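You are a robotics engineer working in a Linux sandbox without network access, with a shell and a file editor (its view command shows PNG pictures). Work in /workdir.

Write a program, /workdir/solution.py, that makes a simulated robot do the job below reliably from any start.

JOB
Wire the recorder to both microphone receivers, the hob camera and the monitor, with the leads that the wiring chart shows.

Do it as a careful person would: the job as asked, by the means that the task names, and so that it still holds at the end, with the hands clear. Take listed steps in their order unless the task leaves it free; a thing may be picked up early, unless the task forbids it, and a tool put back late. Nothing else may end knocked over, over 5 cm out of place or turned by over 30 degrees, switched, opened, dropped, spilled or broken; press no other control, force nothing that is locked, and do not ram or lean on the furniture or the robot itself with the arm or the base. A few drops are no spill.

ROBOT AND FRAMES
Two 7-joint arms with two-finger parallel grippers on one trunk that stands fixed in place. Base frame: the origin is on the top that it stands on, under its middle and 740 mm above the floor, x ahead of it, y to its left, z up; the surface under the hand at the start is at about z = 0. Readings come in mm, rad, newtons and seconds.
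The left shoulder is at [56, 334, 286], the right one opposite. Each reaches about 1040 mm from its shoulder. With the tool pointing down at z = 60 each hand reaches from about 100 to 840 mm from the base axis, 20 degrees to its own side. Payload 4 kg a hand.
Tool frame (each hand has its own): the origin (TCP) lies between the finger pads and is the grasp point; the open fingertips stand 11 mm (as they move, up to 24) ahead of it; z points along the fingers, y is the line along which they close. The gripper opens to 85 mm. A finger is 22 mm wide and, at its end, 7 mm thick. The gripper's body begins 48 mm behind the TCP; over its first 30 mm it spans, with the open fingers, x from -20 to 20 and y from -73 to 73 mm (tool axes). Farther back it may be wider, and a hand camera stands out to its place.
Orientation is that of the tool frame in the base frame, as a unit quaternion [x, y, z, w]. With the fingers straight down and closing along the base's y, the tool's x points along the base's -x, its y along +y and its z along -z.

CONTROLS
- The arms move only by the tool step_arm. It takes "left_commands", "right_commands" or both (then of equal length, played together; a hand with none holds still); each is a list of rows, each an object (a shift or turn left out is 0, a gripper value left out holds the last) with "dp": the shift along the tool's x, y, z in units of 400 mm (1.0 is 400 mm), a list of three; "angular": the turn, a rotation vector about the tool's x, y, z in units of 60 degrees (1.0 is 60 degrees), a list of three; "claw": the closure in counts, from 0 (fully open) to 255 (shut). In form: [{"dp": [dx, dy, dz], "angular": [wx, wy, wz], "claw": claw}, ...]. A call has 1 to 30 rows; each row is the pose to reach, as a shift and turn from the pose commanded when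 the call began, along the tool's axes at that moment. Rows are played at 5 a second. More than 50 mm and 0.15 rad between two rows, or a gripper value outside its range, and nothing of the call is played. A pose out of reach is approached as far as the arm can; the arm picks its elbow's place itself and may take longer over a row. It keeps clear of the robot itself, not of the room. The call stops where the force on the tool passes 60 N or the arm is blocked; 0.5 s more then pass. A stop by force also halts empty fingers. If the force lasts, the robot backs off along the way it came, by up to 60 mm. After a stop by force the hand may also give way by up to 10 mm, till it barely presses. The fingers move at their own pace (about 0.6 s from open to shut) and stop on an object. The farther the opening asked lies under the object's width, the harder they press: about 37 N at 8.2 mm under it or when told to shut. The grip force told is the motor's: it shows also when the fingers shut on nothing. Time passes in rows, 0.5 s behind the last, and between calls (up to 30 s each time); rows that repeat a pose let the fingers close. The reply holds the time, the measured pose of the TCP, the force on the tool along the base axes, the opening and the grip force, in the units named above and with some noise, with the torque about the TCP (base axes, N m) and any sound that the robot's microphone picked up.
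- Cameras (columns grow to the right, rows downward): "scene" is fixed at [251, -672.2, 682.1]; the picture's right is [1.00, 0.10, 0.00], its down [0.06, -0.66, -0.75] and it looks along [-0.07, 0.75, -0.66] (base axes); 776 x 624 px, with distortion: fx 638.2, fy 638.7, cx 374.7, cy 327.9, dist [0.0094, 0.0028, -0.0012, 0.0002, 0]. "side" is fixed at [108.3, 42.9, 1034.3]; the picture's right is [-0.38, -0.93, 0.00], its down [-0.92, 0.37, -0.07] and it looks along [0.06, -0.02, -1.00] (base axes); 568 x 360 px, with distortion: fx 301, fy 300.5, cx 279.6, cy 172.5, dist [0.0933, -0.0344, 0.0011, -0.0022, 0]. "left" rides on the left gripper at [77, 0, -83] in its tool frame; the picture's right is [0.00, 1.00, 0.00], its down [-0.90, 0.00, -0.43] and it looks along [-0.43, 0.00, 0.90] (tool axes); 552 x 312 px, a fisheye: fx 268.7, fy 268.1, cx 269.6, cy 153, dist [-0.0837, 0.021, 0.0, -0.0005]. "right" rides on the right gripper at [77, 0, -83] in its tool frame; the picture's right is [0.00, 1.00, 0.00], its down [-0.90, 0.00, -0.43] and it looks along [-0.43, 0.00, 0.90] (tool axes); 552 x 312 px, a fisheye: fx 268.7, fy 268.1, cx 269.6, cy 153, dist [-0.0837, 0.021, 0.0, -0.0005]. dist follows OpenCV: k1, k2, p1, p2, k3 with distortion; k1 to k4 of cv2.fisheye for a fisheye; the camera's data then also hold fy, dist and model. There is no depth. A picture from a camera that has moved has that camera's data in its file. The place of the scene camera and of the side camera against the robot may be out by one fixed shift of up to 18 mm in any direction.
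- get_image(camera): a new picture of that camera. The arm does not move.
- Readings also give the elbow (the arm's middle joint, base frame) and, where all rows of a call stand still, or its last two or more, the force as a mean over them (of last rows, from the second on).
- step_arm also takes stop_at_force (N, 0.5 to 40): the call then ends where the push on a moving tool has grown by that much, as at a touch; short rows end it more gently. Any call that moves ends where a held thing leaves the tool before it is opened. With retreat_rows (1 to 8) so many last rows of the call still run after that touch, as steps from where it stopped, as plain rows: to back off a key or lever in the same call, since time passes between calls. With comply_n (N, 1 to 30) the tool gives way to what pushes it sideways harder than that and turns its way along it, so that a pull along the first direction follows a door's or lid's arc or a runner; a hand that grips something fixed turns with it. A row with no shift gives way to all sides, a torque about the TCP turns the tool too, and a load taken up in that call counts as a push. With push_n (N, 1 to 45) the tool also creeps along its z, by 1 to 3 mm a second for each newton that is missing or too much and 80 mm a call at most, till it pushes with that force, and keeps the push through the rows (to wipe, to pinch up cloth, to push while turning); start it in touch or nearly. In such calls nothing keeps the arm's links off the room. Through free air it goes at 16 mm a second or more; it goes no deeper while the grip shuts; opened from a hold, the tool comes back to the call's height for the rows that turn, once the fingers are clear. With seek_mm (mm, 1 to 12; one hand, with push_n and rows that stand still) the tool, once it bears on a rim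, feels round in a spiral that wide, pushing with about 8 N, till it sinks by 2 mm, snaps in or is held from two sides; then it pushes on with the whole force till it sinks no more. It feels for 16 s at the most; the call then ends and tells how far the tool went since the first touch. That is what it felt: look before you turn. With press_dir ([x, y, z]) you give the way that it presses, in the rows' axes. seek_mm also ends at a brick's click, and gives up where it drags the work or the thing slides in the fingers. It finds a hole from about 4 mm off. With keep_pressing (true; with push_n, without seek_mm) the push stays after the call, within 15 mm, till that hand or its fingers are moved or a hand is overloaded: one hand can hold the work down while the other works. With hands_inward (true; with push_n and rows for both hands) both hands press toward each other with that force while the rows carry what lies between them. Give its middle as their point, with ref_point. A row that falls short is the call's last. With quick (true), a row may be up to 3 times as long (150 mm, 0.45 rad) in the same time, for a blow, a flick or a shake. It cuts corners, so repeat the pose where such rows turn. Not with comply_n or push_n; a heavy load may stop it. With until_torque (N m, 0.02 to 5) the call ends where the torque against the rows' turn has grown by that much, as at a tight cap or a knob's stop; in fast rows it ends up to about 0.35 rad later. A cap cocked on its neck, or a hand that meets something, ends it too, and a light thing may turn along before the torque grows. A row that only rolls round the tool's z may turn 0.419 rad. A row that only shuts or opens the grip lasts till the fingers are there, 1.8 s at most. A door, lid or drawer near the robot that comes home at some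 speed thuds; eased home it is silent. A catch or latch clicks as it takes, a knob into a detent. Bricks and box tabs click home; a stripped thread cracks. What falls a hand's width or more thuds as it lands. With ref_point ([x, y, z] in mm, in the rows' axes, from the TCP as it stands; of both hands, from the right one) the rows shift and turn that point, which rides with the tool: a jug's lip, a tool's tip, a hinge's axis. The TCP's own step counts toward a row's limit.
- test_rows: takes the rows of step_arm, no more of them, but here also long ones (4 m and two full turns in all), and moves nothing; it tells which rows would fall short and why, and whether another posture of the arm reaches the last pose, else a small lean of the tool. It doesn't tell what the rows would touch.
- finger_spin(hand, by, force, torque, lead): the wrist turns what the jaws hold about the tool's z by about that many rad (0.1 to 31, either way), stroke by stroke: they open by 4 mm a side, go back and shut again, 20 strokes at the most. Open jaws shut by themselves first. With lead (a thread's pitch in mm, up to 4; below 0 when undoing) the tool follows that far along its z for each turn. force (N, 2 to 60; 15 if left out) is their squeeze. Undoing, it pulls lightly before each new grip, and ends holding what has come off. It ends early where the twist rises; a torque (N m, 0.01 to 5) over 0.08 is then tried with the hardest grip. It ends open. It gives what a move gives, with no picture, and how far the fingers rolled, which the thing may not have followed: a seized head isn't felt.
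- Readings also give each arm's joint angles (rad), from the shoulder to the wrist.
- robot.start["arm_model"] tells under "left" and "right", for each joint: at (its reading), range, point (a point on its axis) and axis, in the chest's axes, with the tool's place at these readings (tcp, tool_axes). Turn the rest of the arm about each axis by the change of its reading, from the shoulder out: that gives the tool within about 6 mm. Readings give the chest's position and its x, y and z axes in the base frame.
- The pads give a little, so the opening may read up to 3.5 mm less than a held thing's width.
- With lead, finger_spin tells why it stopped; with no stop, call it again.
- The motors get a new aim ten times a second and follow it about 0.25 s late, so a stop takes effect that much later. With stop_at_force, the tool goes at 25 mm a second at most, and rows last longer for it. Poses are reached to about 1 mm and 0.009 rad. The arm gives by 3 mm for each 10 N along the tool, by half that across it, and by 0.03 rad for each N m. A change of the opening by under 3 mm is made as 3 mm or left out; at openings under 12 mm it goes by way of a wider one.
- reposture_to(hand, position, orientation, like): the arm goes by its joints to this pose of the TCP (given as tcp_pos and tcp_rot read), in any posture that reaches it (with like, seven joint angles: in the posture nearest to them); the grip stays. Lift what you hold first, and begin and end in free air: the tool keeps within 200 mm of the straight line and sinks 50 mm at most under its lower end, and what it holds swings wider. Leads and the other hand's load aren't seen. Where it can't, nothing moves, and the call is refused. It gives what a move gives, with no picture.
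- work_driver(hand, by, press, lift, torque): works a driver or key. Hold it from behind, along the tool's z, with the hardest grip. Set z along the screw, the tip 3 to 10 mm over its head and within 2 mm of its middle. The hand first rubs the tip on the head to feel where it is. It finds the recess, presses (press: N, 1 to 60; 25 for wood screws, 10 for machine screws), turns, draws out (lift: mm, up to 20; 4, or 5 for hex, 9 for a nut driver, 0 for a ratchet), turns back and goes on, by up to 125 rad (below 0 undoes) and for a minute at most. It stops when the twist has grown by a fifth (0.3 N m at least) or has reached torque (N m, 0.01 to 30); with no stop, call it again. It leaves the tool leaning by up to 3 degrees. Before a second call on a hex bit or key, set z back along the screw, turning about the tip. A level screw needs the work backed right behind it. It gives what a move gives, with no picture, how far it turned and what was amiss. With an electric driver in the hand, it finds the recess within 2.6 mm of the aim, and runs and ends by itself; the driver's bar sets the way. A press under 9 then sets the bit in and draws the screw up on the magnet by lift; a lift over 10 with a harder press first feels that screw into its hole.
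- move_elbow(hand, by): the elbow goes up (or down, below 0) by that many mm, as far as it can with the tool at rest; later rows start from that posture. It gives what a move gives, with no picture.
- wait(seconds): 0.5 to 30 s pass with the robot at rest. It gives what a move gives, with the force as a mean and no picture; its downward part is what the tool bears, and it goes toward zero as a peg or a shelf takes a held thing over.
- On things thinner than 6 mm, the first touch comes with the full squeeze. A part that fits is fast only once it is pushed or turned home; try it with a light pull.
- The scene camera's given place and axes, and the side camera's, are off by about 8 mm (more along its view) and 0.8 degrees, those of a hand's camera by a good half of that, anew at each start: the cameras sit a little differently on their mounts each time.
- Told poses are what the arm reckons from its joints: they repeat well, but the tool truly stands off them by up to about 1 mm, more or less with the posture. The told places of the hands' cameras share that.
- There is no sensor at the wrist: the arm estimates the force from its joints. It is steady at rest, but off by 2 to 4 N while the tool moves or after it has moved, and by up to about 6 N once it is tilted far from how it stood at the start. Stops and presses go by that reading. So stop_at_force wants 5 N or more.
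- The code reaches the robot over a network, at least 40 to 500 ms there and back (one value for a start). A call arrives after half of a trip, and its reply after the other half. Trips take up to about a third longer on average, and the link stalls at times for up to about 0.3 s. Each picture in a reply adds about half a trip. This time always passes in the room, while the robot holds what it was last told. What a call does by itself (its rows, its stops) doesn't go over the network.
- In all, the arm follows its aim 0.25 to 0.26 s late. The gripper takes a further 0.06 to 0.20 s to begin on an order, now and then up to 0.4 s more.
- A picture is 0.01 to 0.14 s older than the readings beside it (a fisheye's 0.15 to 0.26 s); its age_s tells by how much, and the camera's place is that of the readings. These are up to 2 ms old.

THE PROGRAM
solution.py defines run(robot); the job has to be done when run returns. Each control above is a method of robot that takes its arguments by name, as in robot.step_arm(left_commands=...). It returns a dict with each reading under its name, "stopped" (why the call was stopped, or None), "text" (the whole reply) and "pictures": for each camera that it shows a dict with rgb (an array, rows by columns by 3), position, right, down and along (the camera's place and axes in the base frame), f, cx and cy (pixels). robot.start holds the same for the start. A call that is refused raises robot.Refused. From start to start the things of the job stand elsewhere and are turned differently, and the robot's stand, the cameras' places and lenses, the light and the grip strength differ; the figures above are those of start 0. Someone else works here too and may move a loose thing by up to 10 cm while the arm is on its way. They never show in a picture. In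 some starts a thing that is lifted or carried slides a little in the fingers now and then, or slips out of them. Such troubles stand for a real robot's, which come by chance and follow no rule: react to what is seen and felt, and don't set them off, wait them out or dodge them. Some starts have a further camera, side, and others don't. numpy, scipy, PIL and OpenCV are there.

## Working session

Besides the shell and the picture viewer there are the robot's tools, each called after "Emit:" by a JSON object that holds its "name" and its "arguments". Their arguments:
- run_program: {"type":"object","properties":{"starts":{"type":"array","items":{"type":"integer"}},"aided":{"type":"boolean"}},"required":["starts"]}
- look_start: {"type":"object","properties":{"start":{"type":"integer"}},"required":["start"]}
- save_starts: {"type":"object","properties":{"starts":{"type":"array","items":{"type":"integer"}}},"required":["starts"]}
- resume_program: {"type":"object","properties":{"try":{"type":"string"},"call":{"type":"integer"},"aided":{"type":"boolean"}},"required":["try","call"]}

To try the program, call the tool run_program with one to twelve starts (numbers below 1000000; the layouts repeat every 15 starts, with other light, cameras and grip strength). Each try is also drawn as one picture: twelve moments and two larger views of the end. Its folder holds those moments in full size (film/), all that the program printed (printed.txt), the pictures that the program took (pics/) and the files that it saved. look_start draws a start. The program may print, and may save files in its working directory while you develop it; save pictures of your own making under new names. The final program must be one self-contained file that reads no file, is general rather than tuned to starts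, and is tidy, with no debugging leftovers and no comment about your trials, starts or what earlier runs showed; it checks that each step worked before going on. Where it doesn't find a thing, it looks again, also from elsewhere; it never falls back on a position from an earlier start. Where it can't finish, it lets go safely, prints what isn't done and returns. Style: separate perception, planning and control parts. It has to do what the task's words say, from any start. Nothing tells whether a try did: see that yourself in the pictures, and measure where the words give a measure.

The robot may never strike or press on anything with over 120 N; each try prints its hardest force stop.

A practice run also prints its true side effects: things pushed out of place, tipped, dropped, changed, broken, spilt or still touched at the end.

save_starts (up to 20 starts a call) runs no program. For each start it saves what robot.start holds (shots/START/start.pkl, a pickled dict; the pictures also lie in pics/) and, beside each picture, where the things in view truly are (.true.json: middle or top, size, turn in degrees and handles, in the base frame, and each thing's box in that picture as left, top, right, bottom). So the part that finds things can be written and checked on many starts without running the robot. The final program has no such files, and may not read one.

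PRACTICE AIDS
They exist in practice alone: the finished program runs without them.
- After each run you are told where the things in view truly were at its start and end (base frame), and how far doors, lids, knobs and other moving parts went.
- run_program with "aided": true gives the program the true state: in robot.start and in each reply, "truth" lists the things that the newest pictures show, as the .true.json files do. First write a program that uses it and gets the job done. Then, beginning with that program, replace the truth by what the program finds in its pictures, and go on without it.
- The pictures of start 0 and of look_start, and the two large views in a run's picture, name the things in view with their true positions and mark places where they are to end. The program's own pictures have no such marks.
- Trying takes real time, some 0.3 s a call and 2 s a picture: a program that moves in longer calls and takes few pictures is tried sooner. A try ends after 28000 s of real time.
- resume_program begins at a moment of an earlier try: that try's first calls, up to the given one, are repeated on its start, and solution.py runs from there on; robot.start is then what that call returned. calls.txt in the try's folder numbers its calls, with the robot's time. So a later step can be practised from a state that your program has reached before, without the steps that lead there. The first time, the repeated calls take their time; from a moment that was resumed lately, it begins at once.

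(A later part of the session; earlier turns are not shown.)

```bash
cd /workdir && wc -l src/*.py && cat build.sh && cat src/1_geometry.py src/2_perception.py
```

```text
   142 src/1_geometry.py
   279 src/2_perception.py
   381 src/2b_plugs.py
   304 src/3a_arm.py
    13 src/3b_views.py
   577 src/3c_moves.py
   304 src/4_control.py
   240 src/5_job.py
  2240 total
#!/bin/bash
# usage: build.sh [extra files appended for development]
cd /workdir; cat src/[1-5]*.py > tmp/main.py; cat tmp/main.py "$@" > solution.py; python -m py_compile solution.py && wc -l solution.py
"""Wires the recorder to both microphone receivers, the hob camera and the monitor.

Parts, in order: knowledge of the equipment, geometry, perception, planning, control, the job.
Lengths are in mm, angles in rad, and poses are 4 x 4 matrices in the base frame.
"""
import itertools
import re
from dataclasses import dataclass

import cv2
import numpy as np
from scipy import ndimage, optimize
from scipy.sparse import csgraph
from scipy.spatial import KDTree
from scipy.spatial.transform import Rotation

rad = np.radians
SIDES = ("left", "right")


class Setback(Exception):
    """A step did not work out."""


# ======================================================================================
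# The equipment
# ======================================================================================

@dataclass(frozen=True)
class PlugShape:
    """A kind of plug. Its frame lies in the middle of its body, with x toward the tip."""
    name: str
    width: float
    height: float
    tip_length: float
    tip_width: float
    round: bool


JACK = PlugShape("jack", 15, 15, 30, 6.4, True)
VIDEO = PlugShape("video", 21, 12, 9, 14, False)
VIDEO_ON_EDGE = PlugShape("video, on its edge", 12, 21, 9, 5, False)
BODY_HALF = 17          # half the length of a plug's body
EDGE_RADIUS = 1.2       # of the body's edges
RELIEF = 10             # length of the black sleeve behind the body
CABLE_RADIUS = 2.3
CABLE_LENGTH = 450      # from sleeve to sleeve
SOCKET_HEIGHT = 43
SOCKET_PITCH = 48       # on the recorder
PLATE = (26.5, 18.5)    # the light plate round a socket

RECORDER_SOCKETS = (("MIC 1", JACK), ("MIC 2", JACK), ("CAM", VIDEO), ("MON", VIDEO))
CHART_ROWS = (("CHEF", "MIC 1"), ("HOST", "MIC 2"), ("CAMERA", "CAM"), ("MONITOR", "MON"))

# Boxes round the devices: depth from, depth to, half width, top; measured from their sockets.
DEVICE_BOXES = {
    "recorder": ((0, 130, 104, 76), (22, 130, 104, 84)),
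    "CHEF": ((0, 115, 41, 79), (55, 115, 41, 97), (75, 140, 58, 160)),
    "HOST": ((0, 115, 41, 79), (55, 115, 41, 97), (75, 140, 58, 160)),
    "CAMERA": ((0, 110, 45, 91), (22, 60, 45, 123), (15, 90, 85, 78)),
    "MONITOR": ((0, 90, 46, 81), (26, 90, 68, 125), (36, 90, 68, 176)),
}

# Colours as (log red/green, log blue/green) against a neutral ground.
COLOURS = {"red": (1.25, 0.05), "blue": (-0.35, 0.7), "yellow": (0.33, -1.2), "green": (-0.6, -0.42)}


# ======================================================================================
# Geometry
# ======================================================================================

def unit(vectors):
    return vectors / np.linalg.norm(vectors, axis=-1, keepdims=True)


def wrap(angle):
    return (angle + np.pi) % (2 * np.pi) - np.pi


def grid(*ranges):
    """Every combination of the values, as one flat array for each range."""
    return [values.ravel() for values in np.meshgrid(*ranges, indexing="ij")]


def frame(position, axes):
    pose = np.eye(4)
    pose[:3, :3], pose[:3, 3] = axes, position
    return pose


def shift(x=0.0, y=0.0, z=0.0):
    """Poses that only shift; like those of turn, the arguments may be arrays."""
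    offset = np.stack(np.broadcast_arrays(x, y, z), axis=-1)
    poses = np.tile(np.eye(4), offset.shape[:-1] + (1, 1))
    poses[..., :3, 3] = offset
    return poses


def turn(axis, angle):
    i, j = {"x": (1, 2), "y": (2, 0), "z": (0, 1)}[axis]
    poses = np.tile(np.eye(4), np.shape(angle) + (1, 1))
    poses[..., i, i] = poses[..., j, j] = np.cos(angle)
    poses[..., j, i] = np.sin(angle)
    poses[..., i, j] = -np.sin(angle)
    return poses


def pointing_down(heading, tilt):
    """The tool's turn with its camera behind it and its fingers tilted toward the heading."""
    return turn("z", heading) @ turn("y", np.pi - tilt)


def inverse(poses):
    return np.linalg.inv(poses)


def place(poses, points):
    """Points (..., n, 3) given in the frames of the poses, in the base frame."""
    return np.asarray(points, float) @ np.swapaxes(poses[..., :3, :3], -1, -2) + poses[..., None, :3, 3]


def heading_of(poses):
    return np.arctan2(poses[..., 1, 0], poses[..., 0, 0])


def small_move(values):
    """The pose for a shift and a rotation vector."""
    return frame(values[:3], Rotation.from_rotvec(values[3:]).as_matrix())


def separation(first, second):
    """The distance and the angle between two poses."""
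    step = inverse(first) @ second
    return np.linalg.norm(step[:3, 3]), Rotation.from_matrix(step[:3, :3]).magnitude()


def blend(first, second, share):
    """The pose that lies the given share of the way between two poses."""
    step = inverse(first) @ second
    spin = Rotation.from_matrix(step[:3, :3]).as_rotvec()
    return first @ small_move(share * np.r_[step[:3, 3], spin])


# ======================================================================================
# Perception: pictures, sockets and the chart
# ======================================================================================

class Camera:
    """A hand's fisheye camera. Its mount and its colour cast are refined during the survey."""

    def __init__(self, shot, tool):
        left, _, right = np.linalg.svd(np.array([shot["right"], shot["down"], shot["along"]], float).T)
        self.told_mount = self.mount = inverse(tool) @ frame(shot["position"], left @ right)
        self.focus = np.array([shot["f"], shot.get("fy", shot["f"])], float)
        self.middle = np.array([shot["cx"], shot["cy"]], float)
        self.lens = np.array(shot["dist"][:4], float)
        self.ground = np.zeros(2)       # the chroma of the table top

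    def bend(self, angle):
        """How far from the picture's middle a ray at this angle falls, in focal lengths."""
        return angle * np.polyval([*self.lens[::-1], 1], angle ** 2)


class Picture:
    """A picture of a hand's camera, with the pose that the tool had."""

    def __init__(self, rgb, camera, tool):
        self.rgb = np.asarray(rgb, np.float32)
        self.camera = camera
        self.tool = tool

    @property
    def pose(self):
        return self.tool @ self.camera.mount

    @property
    def eye(self):
        return self.pose[:3, 3]

    def seen(self, points):
        return (np.asarray(points, float) - self.eye) @ self.pose[:3, :3]

    def project(self, points):
        seen = self.seen(points)
        off_axis = np.hypot(seen[..., 0], seen[..., 1]) + 1e-9
        bent = self.camera.bend(np.arctan2(off_axis, seen[..., 2]))
        return seen[..., :2] * (bent / off_axis)[..., None] * self.camera.focus + self.camera.middle

    def rays(self, pixels):
        """The directions in which the pixels look."""
        outward = (pixels - self.camera.middle) / self.camera.focus + 1e-9
        angles = np.linspace(0, 1.4, 200)
        angle = np.interp(np.linalg.norm(outward, axis=1), self.camera.bend(angles), angles)[:, None]
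        return np.hstack([np.sin(angle) * unit(outward), np.cos(angle)]) @ self.pose[:3, :3].T

    def distance(self, point):
        return np.linalg.norm(point - self.eye, axis=-1)

    def shows(self, points):
        """Whether the points fall into the part of the picture that neither the rim nor the fingers hide."""
        column, row = np.moveaxis(self.project(points) - self.camera.middle, -1, 0)
        return (np.hypot(column, row) < 262) & (row > 3 - self.camera.middle[1]) & (row < 32)

    def sample(self, points, image=None):
        """The image's values at a two-dimensional array of points."""
        pixels = self.project(points).astype(np.float32)
        return cv2.remap(self.rgb if image is None else image, pixels, None, cv2.INTER_LINEAR)


def chroma(rgb):
    logs = np.log(rgb + 6)
    return np.stack([logs[..., 0] - logs[..., 1], logs[..., 2] - logs[..., 1]], axis=-1)


def tint(rgb, ground, colour):
    """How fully each pixel has the colour: 0 on the ground, about 1 on a thing of that colour."""
    full = np.array(COLOURS[colour], np.float32)
    along = (chroma(rgb) - np.float32(ground)) @ unit(full)
    return np.clip((along - 0.8 * foreign_tint(rgb, ground, colour)) / np.linalg.norm(full), 0, 1.2)


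def foreign_tint(rgb, ground, colour):
    """How far each pixel's chroma is from any mixture of the colour and the ground."""
    red, blue = unit(np.array(COLOURS[colour], np.float32))
    return np.abs((chroma(rgb) - np.float32(ground)) @ np.array([-blue, red]))


def upright_plane(x, ys, zs):
    """Points of a plane that faces the robot, with a row for each height."""
    return np.stack(np.broadcast_arrays(x, np.asarray(ys)[None, :], np.asarray(zs)[:, None]), axis=-1)


def level_plane(xs, ys, z):
    return np.stack(np.broadcast_arrays(np.asarray(xs)[:, None], np.asarray(ys)[None, :], z), axis=-1)


@dataclass
class Sighting:
    """A socket's plate, seen in one picture along a ray of the camera's frame."""
    picture: Picture
    ray: np.ndarray
    shape: PlugShape
    score: float

    @property
    def direction(self):
        return self.picture.pose[:3, :3] @ self.ray

    @property
    def point(self):
        eye, direction = self.picture.eye, self.direction
        return eye + direction * (SOCKET_HEIGHT - eye[2]) / direction[2]

    @property
    def sharpness(self):
        """Pixels for each mm of the plate's face, roughly."""
        return self.picture.camera.focus[0] * self.direction[0] / self.picture.distance(self.point)


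@dataclass
class Socket:
    """Its pose lies in the middle of its mouth, with x pointing into it."""
    shape: PlugShape
    pose: np.ndarray
    sightings: list

    def face(self, ys, zs):
        """The device's face round the socket, from the best picture of it; zs count from the socket."""
        picture = max(self.sightings, key=lambda sighting: sighting.sharpness).picture
        return picture.sample(place(self.pose, upright_plane(0, ys, zs)))


def plate_pattern(shape):
    z, y = np.mgrid[-12:12.01:0.25, -17:17.01:0.25]
    hole = np.hypot(y, z) < 3.9 if shape.round else (np.abs(y) < 7.7) & (np.abs(z) < 2.9)
    plate = (np.abs(y) < PLATE[0] / 2) & (np.abs(z) < PLATE[1] / 2) & ~hole
    return ndimage.gaussian_filter(plate.astype(np.float32), 4)[::4, ::4].copy()


def peak_offset(three):
    return 0.5 * (three[0] - three[2]) / min(three[0] - 2 * three[1] + three[2], -1e-6)


def find_plates(picture):
    """Finds the sockets' plates by unrolling the picture onto upright planes at a range of distances."""
    grey = picture.rgb.min(axis=2)
    ys, zs = picture.eye[1] + np.arange(-330, 331), SOCKET_HEIGHT + np.arange(-20, 21)
    patterns = {shape: plate_pattern(shape) for shape in (JACK, VIDEO)}
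    found = []
    for x in np.arange(240, 421, 8):
        plane = picture.sample(upright_plane(x, ys, zs), grey)
        for shape, pattern in patterns.items():
            match = cv2.matchTemplate(plane, pattern, cv2.TM_CCOEFF_NORMED)
            peaks = (match > 0.87) & (match == ndimage.maximum_filter(match, 9))
            for row, column in np.argwhere(peaks[1:-1, 1:-1]) + 1:
                near = match[row - 1:row + 2, column - 1:column + 2]
                point = np.array([x, ys[column + 17] + peak_offset(near[1]), zs[row + 12] + peak_offset(near[:, 1])])
                if picture.shows(point + [0, 0, 12]):
                    found.append(Sighting(picture, unit(picture.seen(point)), shape, match[row, column]))
    best = []
    for sighting in sorted(found, key=lambda sighting: -sighting.score):
        if all(np.linalg.norm(sighting.point - other.point) > 25 for other in best):
            best.append(sighting)
    return best


def group_sightings(sightings):
    """Sorts the sightings into sockets, from the robot's left to its right."""
    groups = []
    for sighting in sorted(sightings, key=lambda sighting: abs(sighting.direction[1])):
        apart = [abs(sighting.point[1] - group[0].point[1]) for group in groups]
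        if min(apart, default=np.inf) > 36:
            groups.append([sighting])
        elif min(apart) < 15:
            groups[int(np.argmin(apart))].append(sighting)
    return sorted(groups, key=lambda group: -group[0].point[1])


def adjust_bundle(groups):
    """Finds the sockets' places and the cameras' mounts that best explain all sightings together."""
    sightings = [sighting for group in groups for sighting in group]
    pictures = list(dict.fromkeys(sighting.picture for sighting in sightings))
    cameras = list(dict.fromkeys(picture.camera for picture in pictures))
    of_socket = np.repeat(np.arange(len(groups)), [len(group) for group in groups])
    of_picture = [pictures.index(sighting.picture) for sighting in sightings]
    of_camera = [cameras.index(picture.camera) for picture in pictures]
    tools, rays = np.array([picture.tool for picture in pictures]), np.array([sighting.ray for sighting in sightings])
    first_places = np.array([group[0].point[:2] for group in groups])
    ends = np.cumsum([6 * len(cameras), 3 * len(pictures), 2 * len(groups)])

    def unpack(values):
        errors, sags, moves = np.split(values, ends[:2])
        mounts = [camera.told_mount @ small_move(error * [5, 5, 5, 0.008, 0.008, 0.008])
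                  for camera, error in zip(cameras, errors.reshape(-1, 6))]
        return np.array(mounts), 0.4 * sags.reshape(-1, 3), first_places + moves.reshape(-1, 2)

    def row_line(places):
        return np.polyfit(places[:, 1], places[:, 0], 1) if len(places) > 1 else np.array([0, places[0, 0]])

    def misfit(values):
        mounts, sags, places = unpack(values)
        views = inverse(shift(*sags.T) @ tools @ mounts[of_camera])[of_picture]
        points = np.column_stack([places, np.full(len(places), SOCKET_HEIGHT)])[of_socket]
        off_ray = (unit(place(views, points[:, None])[:, 0]) - rays) / 0.001
        off_row = (places[:, 0] - np.polyval(row_line(places), places[:, 1])) / 0.5
        return np.concatenate([off_ray.ravel(), off_row, values[:ends[1]]])

    values = optimize.least_squares(misfit, np.zeros(ends[2])).x
    mounts, _, places = unpack(optimize.least_squares(misfit, values, loss="soft_l1", f_scale=2).x)
    for camera, mount in zip(cameras, mounts):
        camera.mount = mount
    heading = -np.arctan(row_line(places)[0])
    return [Socket(max(group, key=lambda sighting: sighting.sharpness).shape,
                   shift(x, y, SOCKET_HEIGHT) @ turn("z", heading), group) for (x, y), group in zip(places, groups)]


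def locate_sockets(sightings):
    """The sockets from left to right; the second round groups the sightings with the mounts already corrected."""
    sockets = []
    for _ in range(2 if sightings else 0):
        sockets = adjust_bundle(group_sightings(sightings))
    return sockets


def band_redness(socket):
    """The receivers carry a coloured name band under the socket: red for CHEF, blue for HOST."""
    band = chroma(socket.face(np.arange(-34, 35), np.arange(-37, -23)))
    return np.median(band[..., 0] - band[..., 1])


def label_width(socket):
    """How wide the lettering over the socket is: OUT on the camera, IN on the monitor."""
    ys = np.arange(-24, 25)
    label = socket.face(ys, np.arange(14, 25)).min(axis=2)
    ink = np.maximum(label - np.mean(np.percentile(label, (20, 97))), 0).sum(axis=0)
    return np.sqrt((ink * ys ** 2).sum() / ink.sum())


def name_sockets(sockets):
    """Tells which socket is which, or gives None while the row is not complete."""
    shapes = [shape for _, shape in RECORDER_SOCKETS]
    for first in range(len(sockets) - 3):
        four = sockets[first:first + 4]
        steps = -np.diff([socket.pose[1, 3] for socket in four])
        if [socket.shape for socket in four] != shapes or np.abs(steps - SOCKET_PITCH).max() > 6:
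            continue
        others = sockets[:first] + sockets[first + 4:]
        receivers = sorted((socket for socket in others if socket.shape is JACK), key=band_redness)
        screens = sorted((socket for socket in others if socket.shape is VIDEO), key=label_width)
        if len(receivers) == len(screens) == 2:
            names = [name for name, _ in RECORDER_SOCKETS] + ["HOST", "CHEF", "MONITOR", "CAMERA"]
            return dict(zip(names, four + receivers + screens))
    return None


def measure_ground(pictures, sockets):
    """Gives each camera the chroma that the table in front of the devices has in its pictures."""
    x, y, _ = np.mean([socket.pose[:3, 3] for socket in sockets.values()], axis=0)
    table = level_plane(x - np.arange(15, 160, 4), y + np.arange(-300, 301, 4), 0)
    for camera in {picture.camera for picture in pictures}:
        samples = [picture.sample(table)[picture.shows(table)] for picture in pictures if picture.camera is camera]
        camera.ground = np.median(chroma(np.concatenate(samples)), axis=0)


def read_chart(picture):
    """The colours of the chart's four bars from the top down, or None where it doesn't show them."""
    ys, zs = picture.eye[1] + np.arange(-600, 601, 2), np.arange(40, 420, 2)
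    sheet = picture.sample(upright_plane(600, ys, zs))
    white = sheet.min(axis=2)
    paper = np.median(chroma(sheet[white >= np.percentile(white, 96)]), axis=0)
    bars = []
    for colour in COLOURS:
        _, _, boxes, middles = cv2.connectedComponentsWithStats(np.uint8(tint(sheet, paper, colour) > 0.35))
        bars.append([(row, column, colour) for (_, _, width, _, area), (column, row) in zip(boxes[1:], middles[1:])
                     if 35 < width < 120 and 2 < area / width < 14])
    for four in itertools.product(*bars):
        rows, columns, colours = zip(*sorted(four, reverse=True))
        if np.ptp(columns) < 25 and np.ptp(np.diff(rows)) < 8 and np.ptp(rows) > 40:
            return colours
    return None
```

```bash
cd /workdir && cat src/2b_plugs.py
```

```text
# ======================================================================================
# Perception: plugs and cables
# ======================================================================================

CABLE_STEP = 5
LYING = 13              # a cable that is no higher than this counts as lying on the table
CLOSE_LOOK = 270        # from within this distance a picture settles what lies at a place
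WORST_FIT = 0.21


@dataclass(eq=False)
class Plug:
    """A plug that lies on the table, with points along its cable from the sleeve on, or that sits in a socket."""
    colour: str
    shape: PlugShape
    pose: np.ndarray
    doubt: float = 0.0
    sure: bool = True       # not so for one that is partly covered, and shows only some marks of a plug
    cable: np.ndarray = None
    socket: str = None

    @property
    def place(self):
        return self.pose[:2, 3]

    @property
    def tail(self):
        return place(self.pose, [[-BODY_HALF - RELIEF, 0, 0]])[0]

    def is_at(self, other):
        """Whether the two are of one colour and overlap, and so must be the same plug."""
        own, others = (place(plug.pose, [(x, 0, 0) for x in (-10, 0, 10)])[:, :2] for plug in (self, other))
        return self.colour == other.colour and np.linalg.norm(own[:, None] - others, axis=2).min() < 10


def ring(x, half_width, half_height, corners):
    """The corners of a cross-section of a plug: four for a box, more for a round part."""
    angles = (np.arange(corners) + 0.5) * 2 * np.pi / corners
    across = np.column_stack([half_width * np.cos(angles), half_height * np.sin(angles)]) / np.cos(np.pi / corners)
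    return np.column_stack([np.full(corners, x), across])


def body_core(shape):
    """The corners of a plug's body with its rounded edges taken off."""
    halves = np.array([shape.width, shape.height]) / 2 - EDGE_RADIUS
    return np.vstack([ring(end * (BODY_HALF - EDGE_RADIUS), *halves, 16 if shape.round else 4) for end in (-1, 1)])


SLEEVE = np.vstack([ring(-BODY_HALF, 4.5, 4.5, 8), ring(-BODY_HALF - RELIEF - 8, 3.5, 3.5, 8)])


def depth_inside(picture, points, pixels):
    """How many pixels inside the outline round the points each of the pixels lies."""
    corners = picture.project(points)
    hull = corners[cv2.convexHull(np.float32(corners), returnPoints=False)[:, 0]]
    inward = unit((np.roll(hull, -1, axis=0) - hull) @ np.array([[0, 1], [-1, 0]]))
    return (pixels @ inward.T - (hull * inward).sum(axis=1)).min(axis=1)


def pixels_round(picture, shape, pose, margin):
    """The pixels of a plug's body and of a rim round it, margin mm wide, and the pixels per mm there."""
    scale = picture.camera.focus[0] / picture.distance(pose[:3, 3])
    column, row = np.round(picture.project(pose[:3, 3])).astype(int)
    reach = int(scale * (BODY_HALF + 8 + margin)) + 2
    rows, columns = picture.rgb.shape[:2]
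    pixels = np.column_stack(grid(np.arange(max(column - reach, 0), min(column + reach, columns)),
                                  np.arange(max(row - reach, 0), min(row + reach, rows))))
    depth = depth_inside(picture, place(pose, body_core(shape)), pixels)
    return pixels[depth > -(margin + EDGE_RADIUS) * scale - 1], scale


def painted(picture, image, plugs, value, margin):
    """A copy of the image with the plugs' bodies painted over."""
    image = image.copy()
    for plug in plugs:
        columns, rows = pixels_round(picture, plug.shape, plug.pose, margin)[0].T
        image[rows, columns] = value
    return image


def fit_body(picture, strength, shape, pose):
    """Fits a lying plug's body to an image of its colour, in which hidden pixels are NaN.

    Gives the pose and how much of the colour's contrast stays unexplained. Colour outside
    the body counts less than colour that is missing in it, as it may be a cable's.
    """
    core = body_core(shape)
    pixels, scale = pixels_round(picture, shape, pose, 4.5)
    seen = strength[pixels[:, 1], pixels[:, 0]]
    usable = (depth_inside(picture, place(pose, SLEEVE), pixels) < -1) & ~np.isnan(seen)
    if usable.sum() < max(40, 0.35 * len(pixels)):
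        return pose, np.inf
    pixels, seen = pixels[usable], np.minimum(seen[usable] / max(np.percentile(seen[usable], 85), 0.5), 1)

    def moved(values):
        return pose @ shift(values[0], values[1]) @ turn("z", values[2] / BODY_HALF)

    def misfit(values):
        depth = depth_inside(picture, place(moved(values), core), pixels) + EDGE_RADIUS * scale
        missing = 0.5 + 0.5 * np.tanh((depth + values[3]) / 1.3) - seen
        return np.r_[np.maximum(missing, 0.7 * missing), 0.02 * values[:3], 2 * (values[3] + 0.1)]

    result = optimize.least_squares(misfit, np.zeros(4), max_nfev=15, ftol=1e-3)
    return moved(result.x), np.sqrt(np.mean(result.fun[:-4] ** 2))


def tail_evidence(picture, strength, pose):
    """How dark it is where the pose has its sleeve, and how fully a cable of the colour leads on from there."""
    sleeve = place(pose, level_plane(-BODY_HALF - np.arange(4, 9), (-1, 0, 1), 1))
    ground = place(pose, level_plane(np.arange(-20, 21, 5), (-18, 18), -5))
    grey = picture.rgb.max(axis=2)
    darkness = 1 - np.percentile(picture.sample(sleeve, grey), 35) / np.percentile(picture.sample(ground, grey), 75)
    fan = place(pose @ shift(-BODY_HALF - RELIEF) @ turn("z", rad(np.arange(-40, 41, 8))),
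                [(-distance, 0, -1) for distance in range(3, 16, 2)])
    return darkness, np.nan_to_num(picture.sample(fan, strength), nan=0.3).mean(axis=1).max()


def fit_lying_plug(picture, strength, guess):
    """Refines a guess at a plug and tells its tip from its back; gives None where it is no plug."""
    pose = max((guess.pose, guess.pose @ turn("z", np.pi)), key=lambda way: sum(tail_evidence(picture, strength, way)))
    for _ in range(2):
        pose, unexplained = fit_body(picture, strength, guess.shape, pose)
    darkness, cable = tail_evidence(picture, strength, pose)
    sure = guess.sure and unexplained < WORST_FIT and darkness > 0.15 and darkness + cable > 0.5
    if sure or unexplained < 1.5 * WORST_FIT and cable > 0.2:
        return Plug(guess.colour, guess.shape, pose, unexplained * picture.distance(pose[:3, 3]), sure)
    return None


def footprint_probes(shape):
    """Points inside a plug's footprint and round it, with what its colour counts at each."""
    spread, ends = np.linspace(-1, 1, 5), np.array([-1, 1])
    along, across = spread * (BODY_HALF - 2), spread * (shape.width / 2 - 2)
    inside = np.column_stack(grid(along, across))
    rim = np.vstack([np.column_stack(grid(along, ends * (shape.width / 2 + 2.5))),
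                     np.column_stack(grid(ends * (BODY_HALF + 3), across))])
    return np.vstack([inside, rim]), np.r_[np.full(len(inside), 1 / len(inside)), np.full(len(rim), -0.8 / len(rim))]


def find_along(picture, colour, shape, pose, offsets):
    """Which of the offsets a plug lies ahead of the pose on its own axis, or None where the picture shows none there.

    Seen from behind and above, its colour begins at the black sleeve and ends at the body's front edge.
    """
    strength = np.minimum(tint(picture.rgb, picture.camera.ground, colour) / 0.6, 1)
    top, poses = shape.height / 2, pose @ shift(offsets)

    def share(xs, ys, z):
        return picture.sample(place(poses, level_plane(xs, ys, z).reshape(-1, 3)), strength).mean(axis=1)

    body = share(np.arange(0.5 - BODY_HALF, BODY_HALF), np.array([-0.3, 0, 0.3]) * shape.width, top - 0.5)
    front = share(BODY_HALF - np.arange(0.5, 5), (-2, 0, 2), top) - share(BODY_HALF + np.arange(0.5, 5), (-2, 0, 2), top)
    back = share(np.arange(0.5, 5) - BODY_HALF, (-1, 0, 1), 4.5) - share(-BODY_HALF - np.arange(0.5, 5), (-1, 0, 1), 4.5)
    best = np.argmax(2 * body + front + back)
    return offsets[best] if body[best] > 0.6 and front[best] + back[best] > 0.4 else None


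class Ground:
    """A grid over the table in front of the devices."""
    CELL = 1.5

    def __init__(self, sockets):
        self.sockets = sockets
        places = np.array([socket.pose[:2, 3] for socket in sockets.values()])
        self.front = places[:, 0].min()
        self.xs = np.arange(-60, self.front + 60, self.CELL)
        self.ys = np.arange(places[:, 1].min() - 230, places[:, 1].max() + 230, self.CELL)
        self.open_cells = self.is_open(self.plane(0))

    def plane(self, height):
        return level_plane(self.xs, self.ys, height)

    def is_open(self, points):
        """Whether the points are on the grid and in no device."""
        x, y = points[..., 0], points[..., 1]
        free = (self.xs[0] <= x) & (x <= self.xs[-1]) & (self.ys[0] <= y) & (y <= self.ys[-1])
        for socket in self.sockets.values():
            behind, beside, _ = np.moveaxis(place(inverse(socket.pose), points), -1, 0)
            free &= (behind < -1.5) | (np.abs(beside) > 44)
        return free


class Look:
    """One picture of the table, with an image of each colour (NaN where that is hidden) and the plugs that it shows."""
    HEADINGS = rad(np.arange(0, 180, 10))

    def __init__(self, picture, ground, shapes, inserted):
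        self.picture = picture
        self.ground = ground
        self.searched = ndimage.binary_erosion(self.shows(ground.plane(6)), iterations=8) & ground.open_cells
        tints = {colour: tint(picture.rgb, picture.camera.ground, colour) for colour in shapes}
        strongest = np.max(list(tints.values()), axis=0)
        self.strengths, self.plugs = {}, []
        for colour, own in tints.items():
            mixed = (foreign_tint(picture.rgb, picture.camera.ground, colour) > 0.3) & (own < 0.5)
            covered = ndimage.binary_dilation(strongest > np.maximum(own, 0.4))
            covered |= mixed & ndimage.binary_dilation(covered, iterations=6)
            self.strengths[colour] = painted(picture, np.where(covered, np.nan, own), inserted, np.nan, 1.5)
            self.plugs += self._find_plugs(colour, shapes[colour])

    def shows(self, points):
        return self.picture.shows(points) & (self.picture.distance(points) < 1.7 * self.picture.eye[2])

    def refutes(self, plug):
        """Whether this is a close look that shows the bare table where the plug is said to lie.

        Of a plug that is not sure, it is enough that the look finds none there.
        """
        picture = self.picture
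        body = place(plug.pose, level_plane(np.arange(-12, 13, 4), (-3, 0, 3), 0))
        if picture.distance(plug.pose[:3, 3]) > CLOSE_LOOK or not picture.shows(body).all():
            return False
        if not plug.sure:
            return not any(map(plug.is_at, self.plugs))
        rgb = picture.sample(body)
        lit = rgb.mean(axis=2) > 0.45 * np.median(picture.rgb)
        return np.mean(lit & (np.linalg.norm(chroma(rgb) - picture.camera.ground, axis=2) < 0.2)) > 0.55

    def _guess(self, strength, colour, shape):
        """The place and heading at which the shape's footprint matches the colour best, with its score."""
        fullness = np.nan_to_num(np.minimum(strength / 0.65, 1), nan=0.4)
        half = 0.3 * shape.height if shape.round else shape.height / 2 - 1.5
        footprint = self.ground.open_cells * np.minimum(
            *(self.picture.sample(self.ground.plane(shape.height / 2 + way * half), fullness) for way in (-1, 1)))
        cells = np.argwhere((cv2.blur(footprint, (7, 7)) > 0.46) & self.searched)[:8000]
        if not len(cells):
            return 0, None
        probes, weights = footprint_probes(shape)
        turned = probes @ turn("z", -self.HEADINGS)[:, :2, :2] / self.ground.CELL
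        spots = np.float32(cells[:, None] + turned.reshape(-1, 2))[..., ::-1].copy()
        scores = cv2.remap(footprint, spots, None, cv2.INTER_LINEAR).reshape(len(cells), -1, len(probes)) @ weights
        cell, heading = np.unravel_index(np.argmax(scores), scores.shape)
        x, y = self.ground.xs[cells[cell, 0]], self.ground.ys[cells[cell, 1]]
        pose = shift(x, y, shape.height / 2) @ turn("z", self.HEADINGS[heading])
        return scores.max(), Plug(colour, shape, pose)

    def _hidden_share(self, strength, plug):
        columns, rows = pixels_round(self.picture, plug.shape, plug.pose, -1)[0].T
        return np.isnan(strength[rows, columns]).mean() if len(rows) else 0

    def _find_plugs(self, colour, kind):
        """Guesses at the plugs one by one, and then fits each with the others out of account."""
        strength, guesses = self.strengths[colour], []
        for _ in range(3):
            rest = painted(self.picture, strength, guesses, 0, -0.5)
            score, guess = self._guess(rest, colour, kind)
            if kind is VIDEO:
                on_edge = self._guess(rest, colour, VIDEO_ON_EDGE)
                score, guess = on_edge if on_edge[0] > score + 0.05 else (score, guess)
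            hidden = self._hidden_share(strength, guess) if guess else 0
            if score < max(0.55 - hidden, 0.22):
                break
            guess.sure = score > 0.55 - 0.3 * min(hidden, 0.5)
            guesses.append(guess)
        fits = [fit_lying_plug(self.picture, painted(self.picture, strength, set(guesses) - {guess}, np.nan, 0), guess)
                for guess in guesses]
        return [plug for plug in fits if plug]

    def cable_rays(self, strength):
        """The rays through the middle lines of thin stripes in an image of a colour."""
        radius = CABLE_RADIUS * self.picture.camera.focus[0] / self.picture.eye[2]
        stripes = ndimage.gaussian_filter(strength, 0.55 * radius) - ndimage.gaussian_filter(strength, 2 * radius)
        middle = (stripes > 0.12) & (stripes > 0.88 * ndimage.maximum_filter(stripes, 3)) & (strength > 0.25)
        rays = self.picture.rays(np.argwhere(middle)[:, ::-1])
        rays = rays[rays[:, 2] < -0.45]
        return rays[self.picture.shows(self.picture.eye + rays)][:20000]


class Table:
    """What is known of the leads: the plugs in sockets, and from the looks since the last move the loose plugs and cables."""
    HEIGHTS = np.arange(2.5, 96, 3)
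    UNSEEN = 0.3        # how much it speaks for a cable that a look can't see its place

    def __init__(self, sockets, shapes):
        """shapes tells the kind of plug for each colour."""
        self.sockets = sockets
        self.shapes = shapes
        self.ground = Ground(sockets)
        self.inserted = {}
        self.last_seen = {}     # for each colour, where along the row of devices
        self.looks = []
        self._combine()

    def forget(self, but_last=False):
        """Drops the looks once things have moved."""
        self.looks = self.looks[-1:] if but_last else []
        self._combine()

    def loose(self, colour):
        return [plug for plug in self.plugs if plug.colour == colour]

    def missing(self, colour):
        """Whether a plug of the lead is neither in a socket nor seen on the table."""
        return sum(plug.colour == colour for plug in [*self.inserted.values(), *self.plugs]) < 2

    def unexplored(self, colour):
        """The place where most of the lead's cable lies that no close look has shown, or None."""
        points = self.cables[colour]
        points = points[points[:, 2] < 2 * LYING]
        for look in self.looks:
            points = points[(look.picture.distance(points) > CLOSE_LOOK) | ~look.picture.shows(points)]
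        if len(points) < 20:
            return None
        return points[np.argmax(KDTree(points).query_ball_point(points, 25, return_length=True))]

    def twin(self, plug):
        """The plug at the lead's other end, or None where that is not known."""
        return next((other for other in [*self.inserted.values(), *self.plugs]
                     if other.colour == plug.colour and other is not plug), None)

    def baseline(self, plug):
        """How far apart along the row of devices the looks were that found the plug."""
        return np.ptp([look.picture.eye[1] for look in self.looks if any(map(plug.is_at, look.plugs))])

    def inspect(self, picture, name, colour):
        """Notes the plug that the picture shows in a socket; gives how far it stands out, or None without one."""
        shape = self.sockets[name].shape
        home = self.sockets[name].pose @ shift(-BODY_HALF)
        ahead = find_along(picture, colour, shape, home, np.arange(-shape.tip_length - 4, 6, 0.5))
        self.inserted.pop(name, None)
        if ahead is None or not -shape.tip_length - 2 < ahead < 5:
            return None
        self.inserted[name] = Plug(colour, shape, home @ shift(min(ahead, 0)), socket=name)
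        return -ahead

    def add(self, picture):
        self.looks.append(Look(picture, self.ground, self.shapes, self.inserted.values()))
        self._combine()

    def _combine(self):
        """Takes each plug from the look that shows it best, and the cables from all looks together."""
        self.plugs, self.cables = [], {}
        for plug in sorted((plug for look in self.looks for plug in look.plugs), key=lambda plug: (not plug.sure, plug.doubt)):
            wanted = len(self.loose(plug.colour)) < 2 if plug.sure else self.missing(plug.colour)
            if wanted and not any(map(plug.is_at, self.plugs)) and not any(look.refutes(plug) for look in self.looks):
                self.plugs.append(plug)
        for colour in self.shapes:
            images = {look: painted(look.picture, look.strengths[colour], self.loose(colour), np.nan, 2)
                      for look in self.looks}
            self.cables[colour] = np.vstack([np.empty((0, 3)), *(self._locate_cable(look, images) for look in self.looks)])
        for plug in self.plugs:
            plug.cable = self._trace(plug)
            self.last_seen[plug.colour] = np.mean([other.place[1] for other in self.loose(plug.colour)])

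    def _locate_cable(self, look, images):
        """Puts the cable of one look at the heights where the other looks show it too; in doubt, on the table."""
        eye, rays = look.picture.eye, look.cable_rays(np.nan_to_num(images[look]))
        points = eye + rays[:, None] * ((self.HEIGHTS - eye[2]) / rays[:, 2:])[..., None]
        others = [other for other in self.looks if np.linalg.norm(other.picture.eye - eye) > 50]
        support = np.zeros(points.shape[:2])
        for other in others if len(rays) else []:
            seen = np.where(other.picture.shows(points), other.picture.sample(points, images[other]), np.nan)
            support += np.nan_to_num(np.minimum(seen, 0.7), nan=self.UNSEEN) / len(others)
        prior = 0.15 * (self.HEIGHTS == self.HEIGHTS[0]) - 0.0012 * self.HEIGHTS
        points = points[np.arange(len(rays)), np.argmax(support + prior, axis=1)]
        return points[self.ground.is_open(points)]

    def _trace(self, plug):
        """Follows a plug's cable over the table, across short gaps, for as long as it is seen to lie there."""
        cable = self.cables[plug.colour]
        lying = KDTree(cable[cable[:, 2] < LYING, :2])
        points, heading, unseen = [plug.tail[:2]], heading_of(plug.pose) + np.pi, 0
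        bends = rad(np.arange(-36, 37, 4))
        while len(points) * CABLE_STEP < 300 and unseen < 3:
            ways = np.column_stack([np.cos(heading + bends), np.sin(heading + bends)])
            off = np.minimum(lying.query(points[-1] + ways[:, None] * np.arange(3, 13, 1.5)[:, None])[0], 5).mean(axis=1)
            best = np.argmin(off + 0.8 * np.abs(bends))
            unseen = unseen + 1 if off[best] > 3.5 else 0
            heading += bends[best]
            points.append(points[-1] + CABLE_STEP * ways[best])
        return np.array(points[:len(points) - unseen])

    def cable_points(self, without=None):
        """Points of all cables, leaving out the traced one of a loose plug."""
        cables = dict(self.cables)
        if without is not None and without.cable is not None:
            own = cables[without.colour]
            traced = KDTree(np.vstack([without.place, (without.place + without.cable[0]) / 2, without.cable]))
            cables[without.colour] = own[(traced.query(own[:, :2])[0] > 6.5) | (own[:, 2] > LYING + 6)]
        return np.vstack(list(cables.values()))
```

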